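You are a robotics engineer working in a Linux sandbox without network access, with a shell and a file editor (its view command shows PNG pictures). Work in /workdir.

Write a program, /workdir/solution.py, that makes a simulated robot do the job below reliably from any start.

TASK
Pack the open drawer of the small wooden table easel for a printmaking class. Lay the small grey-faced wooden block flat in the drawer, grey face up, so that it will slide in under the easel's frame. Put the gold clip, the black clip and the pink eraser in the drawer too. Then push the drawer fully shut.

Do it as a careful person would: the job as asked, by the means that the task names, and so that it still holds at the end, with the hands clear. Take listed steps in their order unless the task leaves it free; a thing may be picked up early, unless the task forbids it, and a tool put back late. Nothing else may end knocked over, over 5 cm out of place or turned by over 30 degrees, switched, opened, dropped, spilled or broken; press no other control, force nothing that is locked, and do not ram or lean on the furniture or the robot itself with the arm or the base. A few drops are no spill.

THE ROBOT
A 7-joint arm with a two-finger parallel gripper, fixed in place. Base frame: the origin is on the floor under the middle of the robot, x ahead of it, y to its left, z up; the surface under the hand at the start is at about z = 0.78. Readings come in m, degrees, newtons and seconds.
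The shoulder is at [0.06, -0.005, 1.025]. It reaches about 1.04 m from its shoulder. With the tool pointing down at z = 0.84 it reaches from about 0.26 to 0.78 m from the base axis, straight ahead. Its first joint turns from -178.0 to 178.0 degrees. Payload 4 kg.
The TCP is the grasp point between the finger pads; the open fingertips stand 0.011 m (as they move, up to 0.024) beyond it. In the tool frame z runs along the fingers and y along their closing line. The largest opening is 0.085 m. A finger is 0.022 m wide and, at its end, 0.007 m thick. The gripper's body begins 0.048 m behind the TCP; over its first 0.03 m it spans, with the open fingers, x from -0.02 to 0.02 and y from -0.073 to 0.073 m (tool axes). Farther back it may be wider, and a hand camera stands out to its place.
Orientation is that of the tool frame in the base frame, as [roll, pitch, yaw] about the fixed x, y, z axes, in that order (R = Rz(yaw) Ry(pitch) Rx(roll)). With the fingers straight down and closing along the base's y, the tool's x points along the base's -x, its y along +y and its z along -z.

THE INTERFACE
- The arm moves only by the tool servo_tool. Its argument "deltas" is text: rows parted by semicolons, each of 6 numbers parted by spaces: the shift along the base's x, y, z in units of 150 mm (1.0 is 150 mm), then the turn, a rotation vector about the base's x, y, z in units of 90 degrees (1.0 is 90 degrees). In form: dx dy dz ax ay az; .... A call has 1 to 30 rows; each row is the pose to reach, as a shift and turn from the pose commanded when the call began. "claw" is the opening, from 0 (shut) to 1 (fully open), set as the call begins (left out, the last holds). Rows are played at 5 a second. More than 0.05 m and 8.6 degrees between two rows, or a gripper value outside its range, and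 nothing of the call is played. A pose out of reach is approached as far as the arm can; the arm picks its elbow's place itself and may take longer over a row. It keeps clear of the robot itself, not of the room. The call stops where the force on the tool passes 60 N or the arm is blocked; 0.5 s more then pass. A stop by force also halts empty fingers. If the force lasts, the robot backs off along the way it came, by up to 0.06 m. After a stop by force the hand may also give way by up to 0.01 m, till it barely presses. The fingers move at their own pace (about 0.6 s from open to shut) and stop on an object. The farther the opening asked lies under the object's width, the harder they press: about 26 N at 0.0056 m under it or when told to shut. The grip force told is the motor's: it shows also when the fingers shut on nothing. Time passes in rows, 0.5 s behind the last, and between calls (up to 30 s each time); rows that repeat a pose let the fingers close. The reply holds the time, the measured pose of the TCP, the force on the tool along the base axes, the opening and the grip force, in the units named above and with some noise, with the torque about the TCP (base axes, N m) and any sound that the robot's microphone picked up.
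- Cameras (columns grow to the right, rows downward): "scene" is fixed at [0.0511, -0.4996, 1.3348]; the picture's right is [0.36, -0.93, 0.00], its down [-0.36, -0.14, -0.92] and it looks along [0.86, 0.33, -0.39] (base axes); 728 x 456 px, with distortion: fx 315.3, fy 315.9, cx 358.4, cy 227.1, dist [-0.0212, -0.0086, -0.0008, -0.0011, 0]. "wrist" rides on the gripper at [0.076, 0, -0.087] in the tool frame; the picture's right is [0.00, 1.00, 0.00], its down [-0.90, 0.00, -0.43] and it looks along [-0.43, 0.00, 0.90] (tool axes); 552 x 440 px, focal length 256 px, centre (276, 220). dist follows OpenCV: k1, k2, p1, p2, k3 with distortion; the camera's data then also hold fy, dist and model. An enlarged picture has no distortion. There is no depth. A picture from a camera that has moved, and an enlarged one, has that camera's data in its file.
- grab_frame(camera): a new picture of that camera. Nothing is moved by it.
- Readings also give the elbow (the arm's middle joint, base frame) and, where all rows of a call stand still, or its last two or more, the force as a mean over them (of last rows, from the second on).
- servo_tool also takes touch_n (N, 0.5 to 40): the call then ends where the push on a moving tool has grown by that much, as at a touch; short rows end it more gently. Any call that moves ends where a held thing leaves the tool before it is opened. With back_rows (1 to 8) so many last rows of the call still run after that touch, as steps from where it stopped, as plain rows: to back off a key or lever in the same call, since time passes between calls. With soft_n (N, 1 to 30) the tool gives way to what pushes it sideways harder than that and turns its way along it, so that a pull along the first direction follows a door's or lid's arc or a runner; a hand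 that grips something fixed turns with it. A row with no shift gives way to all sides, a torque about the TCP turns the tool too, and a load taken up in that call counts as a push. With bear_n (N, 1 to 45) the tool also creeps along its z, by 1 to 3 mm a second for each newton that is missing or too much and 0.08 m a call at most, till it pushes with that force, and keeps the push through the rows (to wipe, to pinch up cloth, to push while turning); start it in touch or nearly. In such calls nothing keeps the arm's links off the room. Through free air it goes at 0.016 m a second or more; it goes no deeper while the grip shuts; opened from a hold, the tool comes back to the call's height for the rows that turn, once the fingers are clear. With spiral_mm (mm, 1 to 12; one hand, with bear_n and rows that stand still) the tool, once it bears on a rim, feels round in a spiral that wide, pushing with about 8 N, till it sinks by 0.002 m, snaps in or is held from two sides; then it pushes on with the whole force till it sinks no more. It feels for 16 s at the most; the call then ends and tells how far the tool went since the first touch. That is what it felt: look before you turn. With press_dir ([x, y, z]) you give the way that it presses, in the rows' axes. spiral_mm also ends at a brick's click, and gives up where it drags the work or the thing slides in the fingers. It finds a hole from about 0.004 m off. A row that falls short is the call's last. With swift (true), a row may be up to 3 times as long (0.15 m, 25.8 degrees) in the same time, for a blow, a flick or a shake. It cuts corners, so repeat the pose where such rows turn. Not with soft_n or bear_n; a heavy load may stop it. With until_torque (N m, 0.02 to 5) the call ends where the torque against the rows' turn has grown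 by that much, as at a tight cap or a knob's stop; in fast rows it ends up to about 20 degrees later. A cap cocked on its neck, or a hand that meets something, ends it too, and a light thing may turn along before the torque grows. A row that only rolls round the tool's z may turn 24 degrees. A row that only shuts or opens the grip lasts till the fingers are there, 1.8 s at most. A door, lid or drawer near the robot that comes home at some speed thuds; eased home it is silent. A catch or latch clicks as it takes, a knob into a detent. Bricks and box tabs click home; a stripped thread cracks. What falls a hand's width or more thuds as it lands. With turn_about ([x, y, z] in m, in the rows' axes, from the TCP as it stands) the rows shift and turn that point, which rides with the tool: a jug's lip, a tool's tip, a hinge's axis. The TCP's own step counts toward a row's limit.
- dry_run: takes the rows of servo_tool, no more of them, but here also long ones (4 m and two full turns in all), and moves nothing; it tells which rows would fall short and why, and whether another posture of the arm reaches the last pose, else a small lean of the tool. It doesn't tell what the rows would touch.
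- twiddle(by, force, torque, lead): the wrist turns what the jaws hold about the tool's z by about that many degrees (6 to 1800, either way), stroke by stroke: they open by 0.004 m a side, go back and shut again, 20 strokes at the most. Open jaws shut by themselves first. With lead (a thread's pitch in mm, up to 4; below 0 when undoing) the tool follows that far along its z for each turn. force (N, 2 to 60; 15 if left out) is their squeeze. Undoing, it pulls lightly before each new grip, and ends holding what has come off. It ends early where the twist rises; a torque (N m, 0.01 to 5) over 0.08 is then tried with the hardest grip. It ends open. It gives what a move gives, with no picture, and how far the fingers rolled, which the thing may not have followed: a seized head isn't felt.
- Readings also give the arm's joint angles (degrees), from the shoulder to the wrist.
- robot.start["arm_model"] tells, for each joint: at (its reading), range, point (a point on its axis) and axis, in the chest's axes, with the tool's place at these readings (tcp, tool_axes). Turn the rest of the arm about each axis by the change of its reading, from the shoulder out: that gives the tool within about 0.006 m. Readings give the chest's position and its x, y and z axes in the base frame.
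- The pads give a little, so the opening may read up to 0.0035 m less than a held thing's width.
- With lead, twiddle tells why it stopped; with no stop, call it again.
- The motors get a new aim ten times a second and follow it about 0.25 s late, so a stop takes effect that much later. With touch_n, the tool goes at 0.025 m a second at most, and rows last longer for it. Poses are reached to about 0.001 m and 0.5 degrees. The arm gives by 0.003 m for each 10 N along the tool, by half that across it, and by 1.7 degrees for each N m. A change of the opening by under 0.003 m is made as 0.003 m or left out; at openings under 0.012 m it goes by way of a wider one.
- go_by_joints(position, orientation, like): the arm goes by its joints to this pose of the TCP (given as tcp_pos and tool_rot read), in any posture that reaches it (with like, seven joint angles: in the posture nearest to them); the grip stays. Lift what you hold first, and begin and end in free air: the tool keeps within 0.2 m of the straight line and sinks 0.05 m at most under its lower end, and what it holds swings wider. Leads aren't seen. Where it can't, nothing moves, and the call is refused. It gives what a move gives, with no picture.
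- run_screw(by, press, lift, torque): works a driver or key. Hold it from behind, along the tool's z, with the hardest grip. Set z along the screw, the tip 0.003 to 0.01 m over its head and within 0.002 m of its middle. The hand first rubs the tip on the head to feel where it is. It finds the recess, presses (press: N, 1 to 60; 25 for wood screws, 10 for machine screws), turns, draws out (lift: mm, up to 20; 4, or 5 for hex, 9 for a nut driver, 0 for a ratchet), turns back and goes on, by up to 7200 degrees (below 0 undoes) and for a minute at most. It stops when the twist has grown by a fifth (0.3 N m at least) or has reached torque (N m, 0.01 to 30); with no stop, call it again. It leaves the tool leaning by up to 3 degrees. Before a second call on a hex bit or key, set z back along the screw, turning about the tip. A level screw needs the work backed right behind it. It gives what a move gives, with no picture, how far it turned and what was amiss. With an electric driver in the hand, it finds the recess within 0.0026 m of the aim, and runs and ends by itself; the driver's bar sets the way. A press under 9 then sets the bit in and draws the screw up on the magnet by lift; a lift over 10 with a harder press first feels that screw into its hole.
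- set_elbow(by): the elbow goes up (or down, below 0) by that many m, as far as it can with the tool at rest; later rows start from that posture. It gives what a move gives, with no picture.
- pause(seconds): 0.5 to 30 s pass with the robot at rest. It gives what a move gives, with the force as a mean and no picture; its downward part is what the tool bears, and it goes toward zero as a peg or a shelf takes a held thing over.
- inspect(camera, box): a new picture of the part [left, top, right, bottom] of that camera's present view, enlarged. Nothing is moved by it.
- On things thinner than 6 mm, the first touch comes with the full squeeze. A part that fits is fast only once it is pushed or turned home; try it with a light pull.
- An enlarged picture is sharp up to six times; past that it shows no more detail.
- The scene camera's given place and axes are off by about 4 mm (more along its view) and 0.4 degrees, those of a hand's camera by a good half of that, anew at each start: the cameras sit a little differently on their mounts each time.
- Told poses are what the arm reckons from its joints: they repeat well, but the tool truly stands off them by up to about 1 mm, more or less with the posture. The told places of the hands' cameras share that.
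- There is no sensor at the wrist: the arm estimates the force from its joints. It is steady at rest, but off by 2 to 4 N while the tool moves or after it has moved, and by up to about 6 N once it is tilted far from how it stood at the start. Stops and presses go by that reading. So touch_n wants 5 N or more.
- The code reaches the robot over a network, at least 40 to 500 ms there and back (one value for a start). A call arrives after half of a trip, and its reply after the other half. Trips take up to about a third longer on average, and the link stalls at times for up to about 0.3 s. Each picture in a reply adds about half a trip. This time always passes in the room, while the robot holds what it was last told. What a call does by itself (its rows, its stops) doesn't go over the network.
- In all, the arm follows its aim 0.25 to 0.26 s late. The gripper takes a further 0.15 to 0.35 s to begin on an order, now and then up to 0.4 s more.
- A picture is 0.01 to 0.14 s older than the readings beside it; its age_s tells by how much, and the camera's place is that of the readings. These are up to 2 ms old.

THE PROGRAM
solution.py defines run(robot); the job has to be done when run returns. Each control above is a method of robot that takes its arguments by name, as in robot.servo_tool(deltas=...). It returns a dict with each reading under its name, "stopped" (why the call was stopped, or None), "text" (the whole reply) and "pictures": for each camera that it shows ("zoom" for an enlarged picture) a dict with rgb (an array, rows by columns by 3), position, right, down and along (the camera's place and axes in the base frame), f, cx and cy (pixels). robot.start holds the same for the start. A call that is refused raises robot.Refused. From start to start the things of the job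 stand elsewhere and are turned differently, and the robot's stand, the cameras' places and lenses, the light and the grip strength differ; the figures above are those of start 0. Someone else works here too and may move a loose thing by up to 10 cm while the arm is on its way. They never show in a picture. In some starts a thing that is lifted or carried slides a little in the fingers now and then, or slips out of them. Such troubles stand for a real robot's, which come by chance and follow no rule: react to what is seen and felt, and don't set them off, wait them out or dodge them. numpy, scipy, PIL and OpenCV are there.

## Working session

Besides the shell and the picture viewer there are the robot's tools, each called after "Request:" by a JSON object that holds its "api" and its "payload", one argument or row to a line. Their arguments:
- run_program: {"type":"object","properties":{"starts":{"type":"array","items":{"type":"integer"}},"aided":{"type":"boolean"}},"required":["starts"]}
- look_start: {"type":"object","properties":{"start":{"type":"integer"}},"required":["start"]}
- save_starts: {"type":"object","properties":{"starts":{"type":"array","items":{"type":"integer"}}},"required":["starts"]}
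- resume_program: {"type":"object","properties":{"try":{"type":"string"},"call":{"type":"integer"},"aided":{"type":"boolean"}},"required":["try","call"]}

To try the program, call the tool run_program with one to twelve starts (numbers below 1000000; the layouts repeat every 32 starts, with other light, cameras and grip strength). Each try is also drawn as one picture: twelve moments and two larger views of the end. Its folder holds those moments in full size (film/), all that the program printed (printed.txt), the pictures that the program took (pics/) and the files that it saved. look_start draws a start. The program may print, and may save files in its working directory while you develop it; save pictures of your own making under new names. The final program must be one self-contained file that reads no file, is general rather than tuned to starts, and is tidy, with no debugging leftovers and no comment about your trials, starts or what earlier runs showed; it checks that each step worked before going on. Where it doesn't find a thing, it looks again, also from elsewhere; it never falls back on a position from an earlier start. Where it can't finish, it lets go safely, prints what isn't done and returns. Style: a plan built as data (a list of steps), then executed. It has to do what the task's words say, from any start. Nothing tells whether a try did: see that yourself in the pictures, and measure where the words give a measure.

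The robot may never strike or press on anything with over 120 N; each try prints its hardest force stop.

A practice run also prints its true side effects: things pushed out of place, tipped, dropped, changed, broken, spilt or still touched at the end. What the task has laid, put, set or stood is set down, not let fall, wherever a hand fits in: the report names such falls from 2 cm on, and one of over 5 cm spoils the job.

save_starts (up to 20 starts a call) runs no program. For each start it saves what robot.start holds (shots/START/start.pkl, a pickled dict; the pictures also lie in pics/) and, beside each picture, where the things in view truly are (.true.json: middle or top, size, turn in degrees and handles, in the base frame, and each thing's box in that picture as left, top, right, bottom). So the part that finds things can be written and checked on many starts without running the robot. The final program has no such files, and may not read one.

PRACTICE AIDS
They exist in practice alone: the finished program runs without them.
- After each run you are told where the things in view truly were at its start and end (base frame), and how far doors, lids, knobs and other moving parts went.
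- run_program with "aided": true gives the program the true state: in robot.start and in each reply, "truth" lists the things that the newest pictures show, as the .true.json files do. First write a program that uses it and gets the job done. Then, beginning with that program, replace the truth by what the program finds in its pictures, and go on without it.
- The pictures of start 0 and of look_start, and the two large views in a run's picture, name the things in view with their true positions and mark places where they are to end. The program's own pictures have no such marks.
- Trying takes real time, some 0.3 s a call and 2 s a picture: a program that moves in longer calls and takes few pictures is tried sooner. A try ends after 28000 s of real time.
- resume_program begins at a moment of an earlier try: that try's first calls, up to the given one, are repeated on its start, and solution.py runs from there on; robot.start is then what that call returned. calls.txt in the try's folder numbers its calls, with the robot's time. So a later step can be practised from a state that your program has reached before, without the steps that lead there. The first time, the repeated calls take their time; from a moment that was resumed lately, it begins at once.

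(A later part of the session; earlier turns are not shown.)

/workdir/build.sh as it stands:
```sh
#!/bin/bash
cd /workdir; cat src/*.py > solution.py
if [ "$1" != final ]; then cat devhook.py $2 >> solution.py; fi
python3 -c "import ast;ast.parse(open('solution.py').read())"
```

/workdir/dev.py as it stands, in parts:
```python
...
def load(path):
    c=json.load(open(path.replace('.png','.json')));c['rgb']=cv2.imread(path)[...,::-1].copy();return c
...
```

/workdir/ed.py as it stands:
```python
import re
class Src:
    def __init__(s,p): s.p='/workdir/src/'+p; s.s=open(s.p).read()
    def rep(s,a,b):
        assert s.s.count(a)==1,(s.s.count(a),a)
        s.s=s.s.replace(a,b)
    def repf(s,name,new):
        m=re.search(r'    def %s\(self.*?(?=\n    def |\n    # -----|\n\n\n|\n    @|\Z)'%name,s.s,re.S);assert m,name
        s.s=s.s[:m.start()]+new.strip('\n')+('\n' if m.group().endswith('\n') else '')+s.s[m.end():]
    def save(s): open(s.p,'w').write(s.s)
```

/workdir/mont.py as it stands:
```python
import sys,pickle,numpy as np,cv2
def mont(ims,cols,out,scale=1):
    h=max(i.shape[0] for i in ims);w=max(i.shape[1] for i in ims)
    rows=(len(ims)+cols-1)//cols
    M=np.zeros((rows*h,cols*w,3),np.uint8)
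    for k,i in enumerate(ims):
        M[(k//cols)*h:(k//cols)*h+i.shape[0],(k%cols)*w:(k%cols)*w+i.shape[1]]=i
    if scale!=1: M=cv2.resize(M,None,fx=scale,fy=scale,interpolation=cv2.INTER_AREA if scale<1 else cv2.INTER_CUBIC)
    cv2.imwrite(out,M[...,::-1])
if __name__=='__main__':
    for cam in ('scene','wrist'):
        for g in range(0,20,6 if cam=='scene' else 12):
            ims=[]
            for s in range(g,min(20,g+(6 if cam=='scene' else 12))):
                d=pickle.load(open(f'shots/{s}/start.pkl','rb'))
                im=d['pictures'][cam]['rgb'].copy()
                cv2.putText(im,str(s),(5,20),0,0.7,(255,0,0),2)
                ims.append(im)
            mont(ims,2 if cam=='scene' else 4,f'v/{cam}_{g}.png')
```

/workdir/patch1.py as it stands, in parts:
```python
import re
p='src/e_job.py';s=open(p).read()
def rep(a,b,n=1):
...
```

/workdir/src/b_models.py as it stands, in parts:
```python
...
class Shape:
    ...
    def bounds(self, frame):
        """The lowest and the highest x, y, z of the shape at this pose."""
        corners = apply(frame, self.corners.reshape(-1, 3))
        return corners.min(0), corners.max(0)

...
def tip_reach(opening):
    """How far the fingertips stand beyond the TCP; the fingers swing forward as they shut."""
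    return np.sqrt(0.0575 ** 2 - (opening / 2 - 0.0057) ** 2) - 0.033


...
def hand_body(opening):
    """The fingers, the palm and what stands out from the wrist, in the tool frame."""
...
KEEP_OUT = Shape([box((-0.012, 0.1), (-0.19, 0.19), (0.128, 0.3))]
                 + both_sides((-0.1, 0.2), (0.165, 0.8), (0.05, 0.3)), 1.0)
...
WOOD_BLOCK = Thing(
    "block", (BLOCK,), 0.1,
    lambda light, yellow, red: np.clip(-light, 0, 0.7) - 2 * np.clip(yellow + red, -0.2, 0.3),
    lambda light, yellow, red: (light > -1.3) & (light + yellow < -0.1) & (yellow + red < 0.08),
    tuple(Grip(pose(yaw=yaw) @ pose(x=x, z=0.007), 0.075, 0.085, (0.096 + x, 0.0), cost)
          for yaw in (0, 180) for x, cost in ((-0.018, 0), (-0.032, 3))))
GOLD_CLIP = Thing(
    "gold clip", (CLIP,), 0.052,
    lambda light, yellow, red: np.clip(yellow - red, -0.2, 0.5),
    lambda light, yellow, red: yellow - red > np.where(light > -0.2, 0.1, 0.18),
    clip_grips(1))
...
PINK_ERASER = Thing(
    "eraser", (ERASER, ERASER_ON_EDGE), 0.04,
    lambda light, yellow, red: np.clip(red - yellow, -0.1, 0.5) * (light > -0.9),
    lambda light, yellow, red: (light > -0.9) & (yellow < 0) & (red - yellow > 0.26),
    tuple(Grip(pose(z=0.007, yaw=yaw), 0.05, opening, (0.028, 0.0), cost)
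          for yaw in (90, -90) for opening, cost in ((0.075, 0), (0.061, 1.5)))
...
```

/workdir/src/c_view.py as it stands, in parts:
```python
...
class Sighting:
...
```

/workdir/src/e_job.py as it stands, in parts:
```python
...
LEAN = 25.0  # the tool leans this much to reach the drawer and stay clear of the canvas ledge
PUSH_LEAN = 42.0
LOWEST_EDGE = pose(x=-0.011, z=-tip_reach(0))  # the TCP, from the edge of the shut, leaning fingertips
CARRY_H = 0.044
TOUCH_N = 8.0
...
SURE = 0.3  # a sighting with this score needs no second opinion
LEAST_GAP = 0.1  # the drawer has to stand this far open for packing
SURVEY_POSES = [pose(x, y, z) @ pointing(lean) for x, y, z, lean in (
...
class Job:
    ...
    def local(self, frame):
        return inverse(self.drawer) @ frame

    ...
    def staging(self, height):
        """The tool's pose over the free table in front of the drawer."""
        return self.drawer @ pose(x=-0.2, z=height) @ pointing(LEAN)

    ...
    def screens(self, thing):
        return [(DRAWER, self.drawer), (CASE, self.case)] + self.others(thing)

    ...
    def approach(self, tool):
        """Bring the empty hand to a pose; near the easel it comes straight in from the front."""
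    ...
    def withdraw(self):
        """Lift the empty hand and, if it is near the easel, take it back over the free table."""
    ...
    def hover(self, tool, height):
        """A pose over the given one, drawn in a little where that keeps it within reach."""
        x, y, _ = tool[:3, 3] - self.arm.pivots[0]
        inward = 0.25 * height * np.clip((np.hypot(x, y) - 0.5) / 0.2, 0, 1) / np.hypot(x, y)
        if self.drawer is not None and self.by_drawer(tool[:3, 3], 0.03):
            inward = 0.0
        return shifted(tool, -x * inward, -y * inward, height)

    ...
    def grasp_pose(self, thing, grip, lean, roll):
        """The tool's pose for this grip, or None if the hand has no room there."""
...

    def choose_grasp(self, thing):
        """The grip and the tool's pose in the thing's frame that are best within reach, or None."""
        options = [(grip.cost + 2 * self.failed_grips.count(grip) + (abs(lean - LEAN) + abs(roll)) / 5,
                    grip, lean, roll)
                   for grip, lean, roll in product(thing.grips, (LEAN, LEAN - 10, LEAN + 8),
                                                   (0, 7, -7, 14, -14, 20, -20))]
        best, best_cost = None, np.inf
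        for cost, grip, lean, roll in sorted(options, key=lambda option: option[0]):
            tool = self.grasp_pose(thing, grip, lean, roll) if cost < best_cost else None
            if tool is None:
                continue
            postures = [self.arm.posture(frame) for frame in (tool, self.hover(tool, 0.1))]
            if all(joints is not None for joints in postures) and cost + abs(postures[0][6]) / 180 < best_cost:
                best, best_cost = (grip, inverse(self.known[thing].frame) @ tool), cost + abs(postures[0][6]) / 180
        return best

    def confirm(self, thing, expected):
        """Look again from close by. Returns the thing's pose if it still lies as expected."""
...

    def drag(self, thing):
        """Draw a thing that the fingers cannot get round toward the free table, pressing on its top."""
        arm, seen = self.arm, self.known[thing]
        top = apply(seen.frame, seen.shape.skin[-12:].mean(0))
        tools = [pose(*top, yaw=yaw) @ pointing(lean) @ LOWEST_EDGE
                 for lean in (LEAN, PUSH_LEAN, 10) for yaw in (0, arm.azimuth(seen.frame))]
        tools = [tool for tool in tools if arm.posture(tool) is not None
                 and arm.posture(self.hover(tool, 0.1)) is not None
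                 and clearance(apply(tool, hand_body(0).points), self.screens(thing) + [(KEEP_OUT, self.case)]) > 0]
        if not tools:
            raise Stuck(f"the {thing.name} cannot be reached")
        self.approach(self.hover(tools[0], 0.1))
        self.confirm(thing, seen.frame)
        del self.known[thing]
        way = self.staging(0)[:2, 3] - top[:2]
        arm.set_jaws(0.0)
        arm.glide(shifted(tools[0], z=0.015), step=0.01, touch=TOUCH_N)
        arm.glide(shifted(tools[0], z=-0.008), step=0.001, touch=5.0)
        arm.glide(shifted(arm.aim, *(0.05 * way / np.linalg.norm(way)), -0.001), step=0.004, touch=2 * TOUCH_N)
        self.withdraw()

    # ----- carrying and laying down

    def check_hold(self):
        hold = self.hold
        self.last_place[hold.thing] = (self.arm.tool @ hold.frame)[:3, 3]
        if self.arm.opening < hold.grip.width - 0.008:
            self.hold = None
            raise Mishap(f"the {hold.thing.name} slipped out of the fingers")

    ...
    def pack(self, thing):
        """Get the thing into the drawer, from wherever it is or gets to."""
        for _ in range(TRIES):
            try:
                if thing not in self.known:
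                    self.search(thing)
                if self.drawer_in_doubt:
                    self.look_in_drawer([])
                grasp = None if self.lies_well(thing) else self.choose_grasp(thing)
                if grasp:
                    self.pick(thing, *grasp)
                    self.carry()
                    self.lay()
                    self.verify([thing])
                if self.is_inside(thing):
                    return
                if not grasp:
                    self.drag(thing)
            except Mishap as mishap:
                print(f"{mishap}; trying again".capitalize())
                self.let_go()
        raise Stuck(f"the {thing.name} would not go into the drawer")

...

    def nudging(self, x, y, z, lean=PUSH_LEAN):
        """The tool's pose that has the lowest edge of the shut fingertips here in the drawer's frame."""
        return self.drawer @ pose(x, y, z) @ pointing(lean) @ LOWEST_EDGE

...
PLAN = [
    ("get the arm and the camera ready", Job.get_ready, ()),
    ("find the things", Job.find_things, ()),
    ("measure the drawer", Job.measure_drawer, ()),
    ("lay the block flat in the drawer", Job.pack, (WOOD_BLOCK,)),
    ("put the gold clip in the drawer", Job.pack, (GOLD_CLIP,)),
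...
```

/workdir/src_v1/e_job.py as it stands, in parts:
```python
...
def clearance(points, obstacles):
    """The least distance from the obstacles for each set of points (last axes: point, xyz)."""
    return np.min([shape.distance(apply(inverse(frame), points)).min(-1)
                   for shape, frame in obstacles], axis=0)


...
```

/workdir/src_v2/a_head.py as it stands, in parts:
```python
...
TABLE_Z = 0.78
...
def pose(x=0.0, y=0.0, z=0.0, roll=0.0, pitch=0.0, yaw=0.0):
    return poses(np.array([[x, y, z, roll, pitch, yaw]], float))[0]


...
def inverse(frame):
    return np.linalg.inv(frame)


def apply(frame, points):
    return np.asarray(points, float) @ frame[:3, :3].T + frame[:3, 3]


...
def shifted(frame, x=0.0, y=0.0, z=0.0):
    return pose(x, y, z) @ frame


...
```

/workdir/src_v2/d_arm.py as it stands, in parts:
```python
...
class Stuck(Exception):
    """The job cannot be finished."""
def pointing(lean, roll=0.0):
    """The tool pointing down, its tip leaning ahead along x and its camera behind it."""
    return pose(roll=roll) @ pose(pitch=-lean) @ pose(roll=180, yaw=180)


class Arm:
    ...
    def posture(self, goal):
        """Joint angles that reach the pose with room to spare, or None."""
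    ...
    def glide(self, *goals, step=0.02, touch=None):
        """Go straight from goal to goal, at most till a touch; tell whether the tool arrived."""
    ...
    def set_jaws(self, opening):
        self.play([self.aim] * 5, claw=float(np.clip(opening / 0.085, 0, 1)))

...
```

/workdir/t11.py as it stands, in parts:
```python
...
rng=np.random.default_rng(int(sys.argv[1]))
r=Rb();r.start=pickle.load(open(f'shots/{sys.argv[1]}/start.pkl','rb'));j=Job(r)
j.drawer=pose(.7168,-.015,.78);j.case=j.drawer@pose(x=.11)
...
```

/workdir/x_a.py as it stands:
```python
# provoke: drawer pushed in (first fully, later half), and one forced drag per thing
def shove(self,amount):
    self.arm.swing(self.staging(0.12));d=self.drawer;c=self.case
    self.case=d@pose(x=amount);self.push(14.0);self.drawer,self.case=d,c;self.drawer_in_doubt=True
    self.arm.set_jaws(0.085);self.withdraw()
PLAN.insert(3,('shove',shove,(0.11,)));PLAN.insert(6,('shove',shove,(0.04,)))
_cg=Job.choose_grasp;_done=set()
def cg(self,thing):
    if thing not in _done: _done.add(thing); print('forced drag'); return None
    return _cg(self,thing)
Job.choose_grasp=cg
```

```bash
cd /workdir && sed -n '/Done: shove/,$p' runs/013_start38/log.txt | cut -c1-200
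```

```text
Done: shove
   mv t=115 (0.5167 -0.0146 0.9400) err 0.9mm 0.3d w=0.0848 F=[-0.8, -1.1, 1.8] q=[-46, 22, -56, 118, -136, -30, -39] 
   mv t=118 (0.7369 -0.0147 0.9500) err 0.5mm 0.2d w=0.0848 F=[-1.0, -1.2, 0.5] q=[-21, 52, -49, 59, -137, -69, -21] 
  look 11 view_drawer
  view_drawer ('(0.8272 -0.0145 0.7800 y-0.0 s0.0)', np.float64(-0.0002), False, [([[0.825, -0.015, 0.798]], 0.0)])
   mv t=120 (0.6272 -0.0146 0.9500) err 0.6mm 0.2d w=0.0848 F=[0.1, -1.3, 0.8] q=[-32, 40, -53, 86, -139, -57, -29] 
   mv t=122 (0.6272 -0.0146 0.9500) err 0.6mm 0.2d w=0.0000 F=[0.0, -1.2, 0.8] q=[-32, 40, -53, 86, -139, -57, -29] 
   mv t=126 (0.7707 -0.0145 0.8615) err 0.7mm 0.1d w=0.0000 F=[0.2, 1.3, 0.9] q=[21, 50, 37, 102, -132, 28, -63] 
   mv t=130 (0.8307 -0.0145 0.8315) err 0.9mm 0.2d w=0.0000 F=[-2.9, -1.5, -0.5] q=[16, 56, 31, 89, -128, 23, -69] 
   mv t=132 (0.8307 -0.0145 0.8225) err 0.8mm 0.1d w=0.0000 F=[1.3, -1.5, 0.5] q=[17, 58, 32, 89, -130, 24, -68] 
   mv t=138 (0.7175 -0.0144 0.8225) err 5.6mm 0.6d w=0.0000 F=[6.6, -2.3, 1.9] q=[26, 53, 42, 113, -145, 40, -54] 
   mv t=141 (0.6575 -0.0144 0.8925) err 0.2mm 0.2d w=0.0000 F=[1.4, -0.4, -0.6] q=[30, 40, 46, 123, -138, 37, -52] 
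   mv t=143 (0.6575 -0.0144 0.8925) err 0.3mm 0.2d w=0.0852 F=[1.4, -0.5, -0.6] q=[30, 40, 46, 123, -138, 37, -52] 
   mv t=147 (0.7369 -0.0147 0.9500) err 0.1mm 0.3d w=0.0852 F=[-0.9, -1.5, 1.4] q=[18, 48, 44, 62, -37, 67, -158] 
  look 12 view_drawer
  view_drawer ('(0.7229 -0.0152 0.7800 y0.1 s0.0)', np.float64(0.104), False, [([[0.721, -0.015, 0.798]], 0.1037)])
   mv t=150 (0.5229 -0.0151 0.9500) err 0.5mm 0.2d w=0.0852 F=[-0.5, 0.2, 1.3] q=[35, 22, 51, 108, -28, 45, -151] 
forced drag
Stopped: the block cannot be reached. Not done: lay the block flat in the drawer; put the gold clip in the drawer; shove; put the black clip in the drawer; put the eraser in the drawer; check that eve
```

```bash
cd /workdir && python3 - <<'EOF'
from ed import *
e=Src('e_job.py')
e.repf('drag','''
    def drag(self, thing):
        """Draw a thing that the fingers cannot get round toward the free table, pressing on its top."""
        arm, seen = self.arm, self.known[thing]
        top = apply(seen.frame, seen.shape.skin[-12:].mean(0))
        obstacles = self.screens(thing) + [(KEEP_OUT, self.case)]
        for lean, yaw in product((LEAN, PUSH_LEAN), (0, 45, -45, 90, -90, 135, -135)):
            tool = pose(*top, yaw=yaw) @ pointing(lean) @ LOWEST_EDGE
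            if clearance(apply(tool, hand_body(0).points), obstacles) > 0.001 and self.postures_over(tool):
                break
        else:
            raise Stuck(f"the {thing.name} cannot be reached")
        self.approach(self.hover(tool, 0.1))
        self.confirm(thing, seen.frame)
        del self.known[thing]
        way = self.staging(0)[:2, 3] - top[:2]
        arm.set_jaws(0.0)
        if arm.glide(shifted(tool, z=0.015), step=0.01, touch=TOUCH_N):
            arm.glide(shifted(tool, z=-0.008), step=0.001, touch=5.0)
            arm.glide(shifted(arm.aim, *(0.05 * way / np.linalg.norm(way)), -0.001), step=0.004, touch=2 * TOUCH_N)
        self.withdraw()
''')
e.repf('choose_grasp','''
    def postures_over(self, tool):
        """The arm's postures at this pose and over it, or None if one of them is out of reach."""
        postures = [self.arm.posture(frame) for frame in (tool, self.hover(tool, 0.1))]
        return postures if all(joints is not None for joints in postures) else None

    def choose_grasp(self, thing):
        """The grip and the tool's pose in the thing's frame that are best within reach, or None."""
        tilts = product((LEAN, LEAN - 10, LEAN + 8), (0, 7, -7, 14, -14, 20, -20))
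        options = [(grip.cost + 2 * self.failed_grips.count(grip) + (abs(lean - LEAN) + abs(roll)) / 5,
                    grip, lean, roll) for (lean, roll), grip in product(tilts, thing.grips)]
        best, best_cost = None, np.inf
        for cost, grip, lean, roll in sorted(options, key=lambda option: option[0]):
            tool = self.grasp_pose(thing, grip, lean, roll) if cost < best_cost else None
            postures = tool is not None and self.postures_over(tool)
            if postures:
                cost += abs(postures[0][6]) / 180
                if cost < best_cost:
                    best, best_cost = (grip, inverse(self.known[thing].frame) @ tool), cost
        return best
''')
e.rep("LEAST_GAP = 0.1 ","LEAST_GAP = 0.105 ")
e.save()
EOF
./build.sh dev x_a.py
```

```text
(no output)
```

Request:
{"api": "run_program", "payload": {
  "starts": [38,36],
  "aided": true
}}

```text
start 38: the program ran to its end; ended at 597 s after 221 calls; force stops 0; side effects: none; picture: runs/014_start38/film.png
truly, at the start (base frame, m): lino block middle [0.301, 0.109, 0.789], turned -108.0 degrees; table easel drawer compartment top [0.805, -0.015, 0.791], turned -90.0 degrees; drawing board clip middle [0.468, 0.724, 0.785], turned -36.0 degrees; drawing board clip middle [0.405, 0.161, 0.785], turned 14.0 degrees; eraser middle [0.494, -0.277, 0.786], turned 34.0 degrees; table easel drawer middle [0.809, -0.015, 0.802], slid to 0.11 (shut 0.0, open 0.12); sketchbook middle [0.709, -0.288, 0.818], turned -101.0 degrees; desk second upper drawer middle [0.435, -0.318, 0.717], slid to 0.0 (shut 0.0, open 0.336); art book middle [0.704, -0.286, 0.803], turned -103.0 degrees; sketchbook middle [0.707, -0.285, 0.786], turned -101.0 degrees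; desk second lower drawer middle [0.435, -0.318, 0.652], slid to 0.0 (shut 0.0, open 0.336)
truly, at the end (base frame, m): lino block middle [0.925, -0.014, 0.8], turned 1.0 degrees; table easel drawer compartment top [0.916, -0.015, 0.791], turned -90.0 degrees; drawing board clip middle [0.88, 0.058, 0.796], turned -90.0 degrees; drawing board clip middle [0.881, -0.087, 0.796], turned -90.0 degrees; eraser middle [0.862, -0.015, 0.797], turned 90.0 degrees; table easel drawer middle [0.92, -0.015, 0.802], slid to 0.0 (shut 0.0, open 0.12); round brush middle [0.8, 0.196, 0.855], turned -179.0 degrees; round brush middle [0.782, 0.211, 0.861], turned 145.0 degrees; round brush middle [0.793, 0.202, 0.852], turned -169.0 degrees; board clip jaw middle [0.874, 0.058, 0.801], turned to -0.0 degrees (shut 0.0, open 28.0); board clip jaw middle [0.875, -0.087, 0.801], turned to -0.0 degrees (shut 0.0, open 28.0); table easel middle [0.915, -0.015, 0.99], turned -90.0 degrees; round brush middle [0.783, 0.231, 0.859], turned 168.0 degrees; canvas panel middle [0.9, -0.003, 1.041], turned -90.0 degrees; sketchbook middle [0.709, -0.288, 0.818], turned -101.0 degrees; round brush middle [0.822, 0.207, 0.854], turned 162.0 degrees
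truly, parts that move: table easel drawer slides from 0 (shut) to 120 (open) mm: 110 at the start, -0 to 110 on the way, 0 at the end; desk second upper drawer slides from 0 (shut) to 336 (open) mm: 0 at the start, 0 to 0 on the way, 0 at the end; desk second lower drawer slides from 0 (shut) to 336 (open) mm: 0 at the start, 0 to 0 on the way, 0 at the end; board clip jaw turns from 0 (shut) to 28 (open) degrees: -0 at the start, -0 to -0 on the way, -0 at the end; desk first upper drawer slides from 0 (shut) to 336 (open) mm: 0 at the start, 0 to 0 on the way, 0 at the end; board clip jaw turns from 0 (shut) to 28 (open) degrees: -0 at the start, -0 to -0 on the way, -0 at the end; board clip jaw turns from 0 (shut) to 28 (open) degrees: -0 at the start, -0 to -0 on the way, -0 at the end; desk first lower drawer slides from 0 (shut) to 336 (open) mm: 0 at the start, 0 to 0 on the way, 0 at the end
forced drag
forced drag
forced drag
forced drag
Done: push the drawer shut

start 36: the program ran to its end; ended at 523 s after 209 calls; force stops 1, the hardest at 75 N; side effects: none; picture: runs/014_start36/film.png
truly, at the start (base frame, m): lino block middle [0.449, 0.041, 0.789], turned 133.0 degrees; table easel drawer compartment top [0.855, -0.015, 0.791], turned -90.0 degrees; drawing board clip middle [0.567, 0.515, 0.785], turned -28.0 degrees; drawing board clip middle [0.547, 0.328, 0.785], turned -111.0 degrees; eraser middle [0.49, -0.293, 0.786], turned 94.0 degrees; table easel drawer middle [0.859, -0.015, 0.802], slid to 0.11 (shut 0.0, open 0.12)
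truly, at the end (base frame, m): lino block middle [0.973, -0.016, 0.8], turned 0.0 degrees; table easel drawer compartment top [0.965, -0.015, 0.791], turned -90.0 degrees; drawing board clip middle [0.93, 0.056, 0.796], turned -90.0 degrees; drawing board clip middle [0.957, -0.088, 0.796], turned 90.0 degrees; eraser middle [0.909, -0.016, 0.797], turned 90.0 degrees; table easel drawer middle [0.969, -0.015, 0.802], slid to 0.0 (shut 0.0, open 0.12); round brush middle [0.832, 0.21, 0.861], turned 146.0 degrees; round brush middle [0.85, 0.196, 0.855], turned -178.0 degrees; round brush middle [0.843, 0.202, 0.852], turned -169.0 degrees; board clip jaw middle [0.924, 0.056, 0.801], turned to -0.0 degrees (shut 0.0, open 28.0); table easel middle [0.964, -0.015, 0.99], turned -90.0 degrees; round brush middle [0.833, 0.23, 0.859], turned 167.0 degrees; canvas panel middle [0.949, -0.003, 1.041], turned -90.0 degrees; sketchbook middle [0.759, -0.288, 0.818], turned -101.0 degrees; round brush middle [0.872, 0.207, 0.854], turned 162.0 degrees; art book middle [0.754, -0.286, 0.803], turned -103.0 degrees
truly, parts that move: table easel drawer slides from 0 (shut) to 120 (open) mm: 110 at the start, -0 to 117.1 on the way, 0 at the end; board clip jaw turns from 0 (shut) to 28 (open) degrees: -0 at the start, -0 to -0 on the way, -0 at the end; board clip jaw turns from 0 (shut) to 28 (open) degrees: -0 at the start, -0 to -0 on the way, -0 at the end; board clip jaw turns from 0 (shut) to 28 (open) degrees: -0 at the start, -0 to -0 on the way, -0 at the end; desk first upper drawer slides from 0 (shut) to 336 (open) mm: 0 at the start, 0 to 0 on the way, 0 at the end; desk second upper drawer slides from 0 (shut) to 336 (open) mm: 0 at the start, 0 to 0 on the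 way, 0 at the end; desk first lower drawer slides from 0 (shut) to 336 (open) mm: 0 at the start, 0 to 0 on the way, 0 at the end; desk second lower drawer slides from 0 (shut) to 336 (open) mm: 0 at the start, 0 to 0 on the way, 0 at the end
forced drag
forced drag
forced drag
forced drag
Done: push the drawer shut
```

```bash
cd /workdir && grep -n -B9 -A8 -E "passed|60 N|force on the tool (passed|was)" runs/014_start36/log.txt | cut -c1-260 | head -60; for r in 36 38; do echo == $r; grep -A3 -E "forced drag" runs/014_start$r/log.txt | grep -E "spot" | cut -c1-150;  grep -E "NOT|REFUSED|FALLBACK|see_hold|^  find|view_drawer \(" runs/014_start$r/log.txt | sed -n '20,$p'| cut -c1-170; done
```

```text
218-   mv t=413 (0.5611 -0.0150 0.9500) err 0.8mm 0.2d w=0.0299 F=[-0.6, -0.9, -1.2] q=[-45, 40, -71, 99, -129, -59, -42] 
219-Done: put the black clip in the drawer
220-forced drag
221-   mv t=416 (0.4853 -0.2927 0.9191) err 0.6mm 0.3d w=0.0299 F=[0.1, 0.4, 0.4] q=[-82, 38, -56, 104, -151, -34, 16] 
222-  look 29 spot_near
223-  spot eraser ('(0.4910 -0.2933 0.7800 y93.8 s0.0)', 0.43) ([0.49, -0.293, 0.786], 94.0, 0)
224-   mv t=419 (0.4853 -0.2927 0.9191) err 0.5mm 0.3d w=0.0000 F=[-0.1, 0.4, 0.3] q=[-82, 38, -56, 104, -151, -34, 16] 
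225-   mv t=423 (0.4872 -0.2940 0.8341) err 0.6mm 0.3d w=0.0000 F=[-0.5, -1.2, 0.7] q=[-74, 44, -45, 109, -143, -21, 10] 
226-   mv t=428 (0.4872 -0.2940 0.8111) err 8.1mm 0.3d w=0.0000 F=[-0.4, 0.1, 0.8] q=[-73, 45, -43, 110, -142, -19, 10] NOT stopped in row 20: the force on the tool changed by as much as was asked; the commanded pose now lies on the row's line, as far along as
227:   mv t=431 (0.4999 -0.2459 0.8182) err 4.9mm 0.1d w=0.0000 F=[0.3, 0.5, 0.5] q=[-66, 42, -38, 114, -141, -14, 3] NOT stops so far: 1, the hardest at 75 N stopped in row 14: the force on the tool passed its limit at 75 N (the readings are from after the st
228-   mv t=433 (0.4979 -0.2501 0.8800) err 0.3mm 0.2d w=0.0000 F=[-0.9, -0.8, -1.1] q=[-73, 37, -50, 111, -146, -25, 6]  stops so far: 1, the hardest at 75 N
229-   mv t=436 (0.4979 -0.2501 0.8800) err 0.4mm 0.2d w=0.0851 F=[-1.0, -0.8, -1.2] q=[-73, 37, -50, 111, -146, -25, 6]  stops so far: 1, the hardest at 75 N
230-   mv t=439 (0.4710 -0.2827 1.0000) err 0.2mm 0.2d w=0.0851 F=[-0.2, 0.0, -0.2] q=[-64, 38, -54, 77, -150, -80, -24]  stops so far: 1, the hardest at 75 N
231-  look 30 spot_near
232-  find eraser ('(0.4999 -0.2691 0.7800 y99.5 s0.0)', 0.45) ([0.501, -0.269, 0.786], 99.0, 0) 0.6s
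233-  spot eraser ('(0.4999 -0.2691 0.7800 y99.5 s0.0)', 0.45) ([0.501, -0.269, 0.786], 99.0, 0)
234-  choose_grasp (0.05, 0.075, array([180.,  25.,  90.]))
235-   mv t=442 (0.4710 -0.2827 1.0000) err 0.2mm 0.2d w=0.0752 F=[-0.3, 0.0, -0.2] q=[-64, 38, -54, 77, -150, -80, -24]  stops so far: 1, the hardest at 75 N
== 36
  look 6 spot_near
  spot block ('(0.4496 0.0408 0.7800 y132.3 s0.0)', 0.3) ([0.449, 0.041, 0.789], 133.0, 0)
  look 13 spot_near
  spot gold clip ('(0.5669 0.5152 0.7800 y-118.3 s0.0)', 0.4) ([0.567, 0.515, 0.785], -28.0, 0)
  look 22 spot_near
  spot black clip ('(0.5469 0.3277 0.7800 y158.9 s0.0)', 0.46) ([0.547, 0.328, 0.785], -111.0, 0)
  look 29 spot_near
  spot eraser ('(0.4910 -0.2933 0.7800 y93.8 s0.0)', 0.43) ([0.49, -0.293, 0.786], 94.0, 0)
  find gold clip ('(0.5669 0.5135 0.7800 y-117.9 s0.0)', 0.38) ([0.567, 0.515, 0.785], -28.0, 0) 0.5s
  look 17 see_hold
  see_hold ('gold clip', 0.45, 'd=[ 0 -1  0] tilt 0 (0)')
  look 18 see_hold
  see_hold ('gold clip', 0.49, 'd=[ 0 -1 -1] tilt 0 (0)')
  view_drawer ('(0.7591 -0.0155 0.7800 y-0.1 s0.0)', np.float64(0.1163), False, [([[0.758, -0.015, 0.798]], 0.1171)])
  find gold clip ('(0.8138 0.0563 0.7910 y178.8 s0.0)', 0.23) ([0.813, 0.056, 0.796], -90.0, 0) 2.5s
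  view_drawer ('(0.8071 -0.0159 0.7800 y-0.1 s0.0)', np.float64(0.0682), False, [([[0.806, -0.015, 0.798]], 0.0694)])
  view_drawer ('(0.7608 -0.0150 0.7800 y-0.1 s0.0)', np.float64(0.1145), False, [([[0.76, -0.015, 0.798]], 0.1152)])
   mv t=346 (0.5535 0.3233 0.8149 ) err 8.4mm 0.2d w=0.0000 F=[0.1, -0.1, 1.2] q=[13, 53, -49, 96, -101, -54, -99] NOT stopped in row 20: the force on the tool changed by
  find black clip ('(0.5508 0.2796 0.7800 y152.9 s0.0)', 0.43) ([0.551, 0.281, 0.785], -117.0, 0) 0.7s
  look 26 see_hold
  see_hold ('black clip', 0.41, 'd=[1 0 0] tilt 0 (0)')
  look 27 see_hold
  see_hold ('black clip', 0.56, 'd=[ 0  0 -1] tilt 0 (0)')
  view_drawer ('(0.7611 -0.0153 0.7800 y-0.1 s0.0)', np.float64(0.1143), False, [([[0.76, -0.015, 0.798]], 0.1152)])
   mv t=428 (0.4872 -0.2940 0.8111) err 8.1mm 0.3d w=0.0000 F=[-0.4, 0.1, 0.8] q=[-73, 45, -43, 110, -142, -19, 10] NOT stopped in row 20: the force on the tool changed b
   mv t=431 (0.4999 -0.2459 0.8182) err 4.9mm 0.1d w=0.0000 F=[0.3, 0.5, 0.5] q=[-66, 42, -38, 114, -141, -14, 3] NOT stops so far: 1, the hardest at 75 N stopped in row 
  find eraser ('(0.4999 -0.2691 0.7800 y99.5 s0.0)', 0.45) ([0.501, -0.269, 0.786], 99.0, 0) 0.6s
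  look 33 see_hold
  see_hold ('eraser', 0.67, 'd=[3 0 1] tilt 0 (0)')
  look 34 see_hold
  see_hold ('eraser', 0.72, 'd=[3 0 1] tilt 0 (0)')
  view_drawer ('(0.7613 -0.0156 0.7800 y-0.2 s0.0)', np.float64(0.114), False, [([[0.76, -0.015, 0.798]], 0.1152)])
  view_drawer ('(0.7608 -0.0150 0.7800 y-0.1 s0.0)', np.float64(0.1145), False, [([[0.76, -0.015, 0.798]], 0.1152)])
  find gold clip ('(0.8155 0.0565 0.7910 y178.2 s0.0)', 0.22) ([0.815, 0.056, 0.796], -90.0, 0) 2.5s
   mv t=513 (0.8587 -0.0152 0.8104) err 7.7mm 0.2d w=0.0000 F=[-0.9, -1.0, 0.5] q=[-18, 62, -32, 75, -95, -20, -64] NOT heard: thud stops so far: 1, the hardest at 75 N s
== 38
  look 13 spot_near
  spot block ('(0.3012 0.1090 0.7800 y71.6 s0.0)', 0.3) ([0.301, 0.109, 0.789], -108.0, 0)
  look 20 spot_near
  spot gold clip ('(0.4681 0.7233 0.7800 y-126.2 s0.0)', 0.34) ([0.468, 0.724, 0.785], -36.0, 0)
  look 29 spot_near
  spot black clip ('(0.4044 0.1608 0.7800 y-75.5 s0.0)', 0.35) ([0.405, 0.161, 0.785], 14.0, 0)
  look 36 spot_near
  spot eraser ('(0.4947 -0.2768 0.7800 y32.9 s0.0)', 0.38) ([0.494, -0.277, 0.786], 34.0, 0)
  find eraser ('(0.4939 -0.2769 0.7800 y34.8 s0.0)', 0.47) ([0.494, -0.277, 0.786], 34.0, 0) 0.4s
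  find block ('(0.7968 -0.3746 0.7800 y-10.5 s0.0)', 0.06) ([0.301, 0.109, 0.789], -108.0, 0) 0.4s
  find gold clip None ([0.468, 0.724, 0.785], -36.0, 0) 0.7s
  find black clip None ([0.405, 0.161, 0.785], 14.0, 0) 0.8s
  find eraser ('(0.4943 -0.2771 0.7800 y33.7 s0.0)', 0.46) ([0.494, -0.277, 0.786], 34.0, 0) 0.4s
  find block None ([0.301, 0.109, 0.789], -108.0, 0) 0.5s
  find gold clip None ([0.468, 0.724, 0.785], -36.0, 0) 0.7s
  find black clip ('(0.4058 0.1608 0.7800 y-76.1 s0.0)', 0.45) ([0.405, 0.161, 0.785], 14.0, 0) 0.7s
  find eraser None ([0.494, -0.277, 0.786], 34.0, 0) 0.4s
  find block None ([0.301, 0.109, 0.789], -108.0, 0) 0.4s
  find gold clip None ([0.468, 0.724, 0.785], -36.0, 0) 0.4s
  find black clip ('(0.6886 0.4784 0.7800 y-85.8 s0.0)', 0.09) ([0.405, 0.161, 0.785], 14.0, 0) 0.7s
  find eraser ('(0.6931 0.3645 0.7800 y1.9 s0.0)', 0.09) ([0.494, -0.277, 0.786], 34.0, 0) 0.2s
  find block ('(0.7682 0.5864 0.7800 y1.5 s0.0)', 0.1) ([0.301, 0.109, 0.789], -108.0, 0) 0.5s
  find gold clip ('(0.4679 0.7235 0.7800 y-125.7 s0.0)', 0.34) ([0.468, 0.724, 0.785], -36.0, 0) 0.8s
  find black clip ('(0.6939 0.4796 0.7800 y-82.8 s0.0)', 0.06) ([0.405, 0.161, 0.785], 14.0, 0) 0.8s
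  find eraser None ([0.494, -0.277, 0.786], 34.0, 0) 0.4s
   mv t=102 (0.8100 -0.0150 0.8104) err 9.0mm 0.2d w=0.0000 F=[0.1, -0.4, 0.1] q=[-17, 56, -27, 87, -75, -16, -90] NOT heard: thud stopped in row 21: the force on the too
  view_drawer ('(0.8273 -0.0153 0.7800 y0.1 s0.0)', np.float64(-0.0002), False, [([[0.825, -0.015, 0.798]], 0.0)])
   mv t=139 (0.7126 -0.0155 0.8225) err 6.3mm 0.8d w=0.0000 F=[6.1, -0.9, 5.4] q=[26, 53, 42, 114, -145, 41, -53] NOT
  view_drawer ('(0.7191 -0.0150 0.7800 y-0.1 s0.0)', np.float64(0.108), False, [([[0.717, -0.015, 0.798]], 0.1078)])
   mv t=170 (0.3014 0.1103 0.8176 ) err 7.6mm 0.3d w=0.0000 F=[0.5, -0.7, 3.9] q=[20, 32, -44, 140, -112, -50, -167] NOT stopped in row 18: the force on the tool changed 
  find block ('(0.3282 0.0965 0.7800 y67.5 s0.0)', 0.4) ([0.327, 0.096, 0.789], -113.0, 0) 0.5s
  find block ('(0.3278 0.0980 0.7800 y66.6 s0.0)', 0.21) ([0.327, 0.096, 0.789], -113.0, 0) 0.7s
  look 17 see_hold
  see_hold ('block', 0.39, 'd=[2 1 1] tilt 0 (0)')
  look 18 see_hold
  see_hold ('block', 0.44, 'd=[1 0 0] tilt 0 (0)')
  view_drawer ('(0.7191 -0.0147 0.7800 y-0.1 s0.0)', np.float64(0.108), False, [([[0.717, -0.015, 0.798]], 0.1078)])
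   mv t=266 (0.4729 0.7313 0.8149 ) err 8.1mm 0.2d w=0.0000 F=[-0.8, -0.8, 3.2] q=[56, 79, -55, 22, -113, -66, -32] NOT stopped in row 20: the force on the tool changed b
  find gold clip ('(0.4694 0.7251 0.7800 y-126.8 s0.0)', 0.29) ([0.468, 0.725, 0.785], -36.0, 0) 0.5s
  look 24 see_hold
  see_hold ('gold clip', 0.49, 'd=[0 1 0] tilt 0 (0)')
  look 25 see_hold
  see_hold ('gold clip', 0.63, 'd=[1 0 0] tilt 0 (0)')
  view_drawer ('(0.7191 -0.0147 0.7800 y-0.1 s0.0)', np.float64(0.108), False, [([[0.717, -0.015, 0.798]], 0.1078)])
  view_drawer ('(0.7661 -0.0148 0.7800 y-0.2 s0.0)', np.float64(0.061), False, [([[0.765, -0.015, 0.798]], 0.0606)])
  view_drawer ('(0.7176 -0.0148 0.7800 y-0.1 s0.0)', np.float64(0.1095), False, [([[0.716, -0.015, 0.798]], 0.1096)])
   mv t=415 (0.4038 0.1698 0.8149 ) err 9.3mm 0.1d w=0.0000 F=[-0.5, -1.1, 4.5] q=[10, 31, -38, 137, -84, -35, -131] NOT stopped in row 19: the force on the tool changed 
  find black clip ('(0.4043 0.1612 0.7800 y-74.9 s0.0)', 0.39) ([0.404, 0.161, 0.785], 14.0, 0) 0.5s
  look 33 see_hold
  see_hold ('black clip', 0.52, 'd=[ 2 -1  0] tilt 0 (0)')
  look 34 see_hold
  see_hold ('black clip', 0.62, 'd=[ 1  1 -1] tilt 0 (0)')
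  view_drawer ('(0.7173 -0.0148 0.7800 y0.1 s0.0)', np.float64(0.1097), False, [([[0.716, -0.015, 0.798]], 0.1096)])
   mv t=497 (0.4937 -0.2769 0.8111) err 7.7mm 0.2d w=0.0000 F=[0.7, 0.3, 3.0] q=[-70, 44, -41, 112, -140, -17, 5] NOT stopped in row 21: the force on the tool changed by 
  find eraser ('(0.4970 -0.2599 0.7800 y32.3 s0.0)', 0.44) ([0.497, -0.26, 0.786], 34.0, 0) 0.7s
  look 40 see_hold
  see_hold ('eraser', 0.46, 'd=[3 0 1] tilt 0 (0)')
  look 41 see_hold
  see_hold ('eraser', 0.65, 'd=[3 0 1] tilt 0 (0)')
  view_drawer ('(0.7173 -0.0151 0.7800 y-0.1 s0.0)', np.float64(0.1097), False, [([[0.716, -0.015, 0.798]], 0.1095)])
  view_drawer ('(0.7176 -0.0148 0.7800 y-0.1 s0.0)', np.float64(0.1095), False, [([[0.716, -0.015, 0.798]], 0.1095)])
   mv t=586 (0.8105 -0.0149 0.8104) err 9.1mm 0.4d w=0.0000 F=[-0.4, 0.2, 1.6] q=[-16, 56, -25, 87, -78, -15, -87] NOT stopped in row 21: the force on the tool changed by
```

```bash
cd /workdir && cat > t13.py <<'EOF'
from dev import *
import time
class Rb: pass
rng=np.random.default_rng(1)
r=Rb();r.start=pickle.load(open(f'shots/{sys.argv[1]}/start.pkl','rb'));j=Job(r)
j.drawer=pose(.7168,-.015,.78);j.case=j.drawer@pose(x=.11)
for th in (WOOD_BLOCK,GOLD_CLIP,PINK_ERASER):
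    sh=th.shapes[0];t0=time.time()
    for g in (0.001,0.01):
        row=[]
        for yaw in range(0,sh.period,15 if sh.period==180 else 30):
            f=pose(yaw=yaw);f=shifted(f,-g-sh.bounds(f)[1][0],float(sys.argv[2]))
            j.known={th:Sighting(sh,j.drawer@f,1)};c=j.choose_grasp(th)
            row.append('-' if c is None else str(th.grips.index(c[0])))
        print(th.name,g,' '.join(row),flush=True)
    print(time.time()-t0)
EOF
python3 t13.py 0 0 > o0.txt & python3 t13.py 1 0.09 > o1.txt; wait; paste o0.txt o1.txt
```

```text
block 0.001 0 0 0 0 0 0 - 2 2 2 2 2	block 0.001 0 0 0 0 0 0 - 2 2 2 2 2
block 0.01 0 0 0 0 2 0 2 2 2 2 2 2	block 0.01 0 0 0 0 0 0 1 2 2 2 2 2
2.1248281002044678	2.489516258239746
gold clip 0.001 0 0 2 2 - 2 2 2 - 0 0 0	gold clip 0.001 0 0 0 1 - - 2 - - 3 0 0
gold clip 0.01 0 0 2 3 2 2 2 2 2 3 0 0	gold clip 0.01 0 0 0 1 3 2 2 2 3 2 0 0
5.172078609466553	7.473837614059448
eraser 0.001 4 4 4 2 2 2 2 2 2 2 5 5	eraser 0.001 4 4 4 4 - 2 2 2 2 5 5 5
eraser 0.01 2 2 2 2 2 2 2 2 2 2 2 0	eraser 0.01 4 4 3 3 2 2 2 2 2 2 3 5
5.5720930099487305	9.883792161941528
```

```bash
cd /workdir && python3 - <<'EOF'
from ed import *
e=Src('e_job.py')
e.repf('drag','''
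    def nudge(self, thing):
        """Push a thing that the fingers cannot get round a little way toward the free table."""
        arm, seen = self.arm, self.known[thing]
        points = apply(seen.frame, seen.shape.points)
        middle, obstacles = points.mean(0), self.screens(thing) + [(KEEP_OUT, self.case)]
        x, y, _ = self.staging(0)[:3, 3] - middle
        for turn, yaw in product(sorted(range(-120, 121, 15), key=abs), (0, 45, -45, 90, -90)):
            way = pose(yaw=np.degrees(np.arctan2(y, x)) + turn)[:3, 0]
            behind = middle - (((middle - points) @ way).max() + 0.016) * way
            tool = pose(*behind[:2], TABLE_Z + 0.004, yaw=yaw) @ pointing(LEAN) @ LOWEST_EDGE @ pose(x=0.011)
            tool = shifted(tool, z=0.011 * np.sin(np.radians(LEAN)))
            hand = apply(tool, hand_body(0).points)
            if (clearance(hand, obstacles + [(seen.shape, seen.frame)]) > 0.002
                    and clearance(points + 0.03 * way, obstacles) > -0.001 and self.postures_over(tool)):
                break
        else:
            raise Stuck(f"the {thing.name} cannot be reached")
        self.approach(self.hover(tool, 0.1))
        self.confirm(thing, seen.frame)
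        del self.known[thing]
        arm.set_jaws(0.0)
        if arm.glide(shifted(tool, z=0.04), tool, step=0.005, touch=TOUCH_N):
            arm.glide(shifted(tool, *(0.04 * way)), step=0.004, touch=TOUCH_N)
        self.withdraw()
''')
e.rep('''            tool = pose(*behind[:2], TABLE_Z + 0.004, yaw=yaw) @ pointing(LEAN) @ LOWEST_EDGE @ pose(x=0.011)
            tool = shifted(tool, z=0.011 * np.sin(np.radians(LEAN)))
''','''            tool = pose(*behind[:2], TABLE_Z + 0.008, yaw=yaw) @ pointing(LEAN) @ pose(z=-tip_reach(0))
''')
e.rep("self.drag(thing)","self.nudge(thing)")
e.rep("pointing(lean) @ LOWEST_EDGE","pointing(lean) @ pose(x=-0.011, z=-tip_reach(0))")
e.rep("LOWEST_EDGE = pose(x=-0.011, z=-tip_reach(0))  # the TCP, from the edge of the shut, leaning fingertips\n","")
e.s=e.s.replace("nudging(","fingertips_at(")
e.save()
EOF
cat > x_b.py <<'EOF'
# provoke: each thing is dropped once while it crosses the lip
_dropped=set();_ml=Job.move_load;_wi=Job.way_in
def ml(self,*goals,**o):
    import sys
    th=self.hold.thing
    if sys._getframe(1).f_code.co_name=='lay' and len(goals)==3 and th not in _dropped:
        _dropped.add(th);k=_VAR[tuple(np.round(_T['b0'],2))] if False else _T['var']
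        u={'block':(-.02,.02,.0),'gold clip':(.0,.012,-.006),'black clip':(.008,-.01,.02),'eraser':(.004,.0,-.012)}[th.name][k]
        c=self.local(self.arm.aim@self.hold.frame)[0,3]
        self.arm.glide(shifted(self.arm.aim,x=u-c),step=.005)
        self.arm.set_jaws(min(.085,self.hold.grip.width+.012));self.arm.glide(shifted(self.arm.aim,z=.03));self.arm.set_jaws(0)
        print('provoked drop',th.name,u)
        self.check_hold()
    return _ml(self,*goals,**o)
Job.move_load=ml
def setvar(self):
    x=self.known[WOOD_BLOCK].frame[0,3];_T['var']=0 if x<.36 else 1 if x<.5 else 2
PLAN.insert(3,('var',setvar,()))
EOF
./build.sh dev x_b.py
```

```text
(no output)
```

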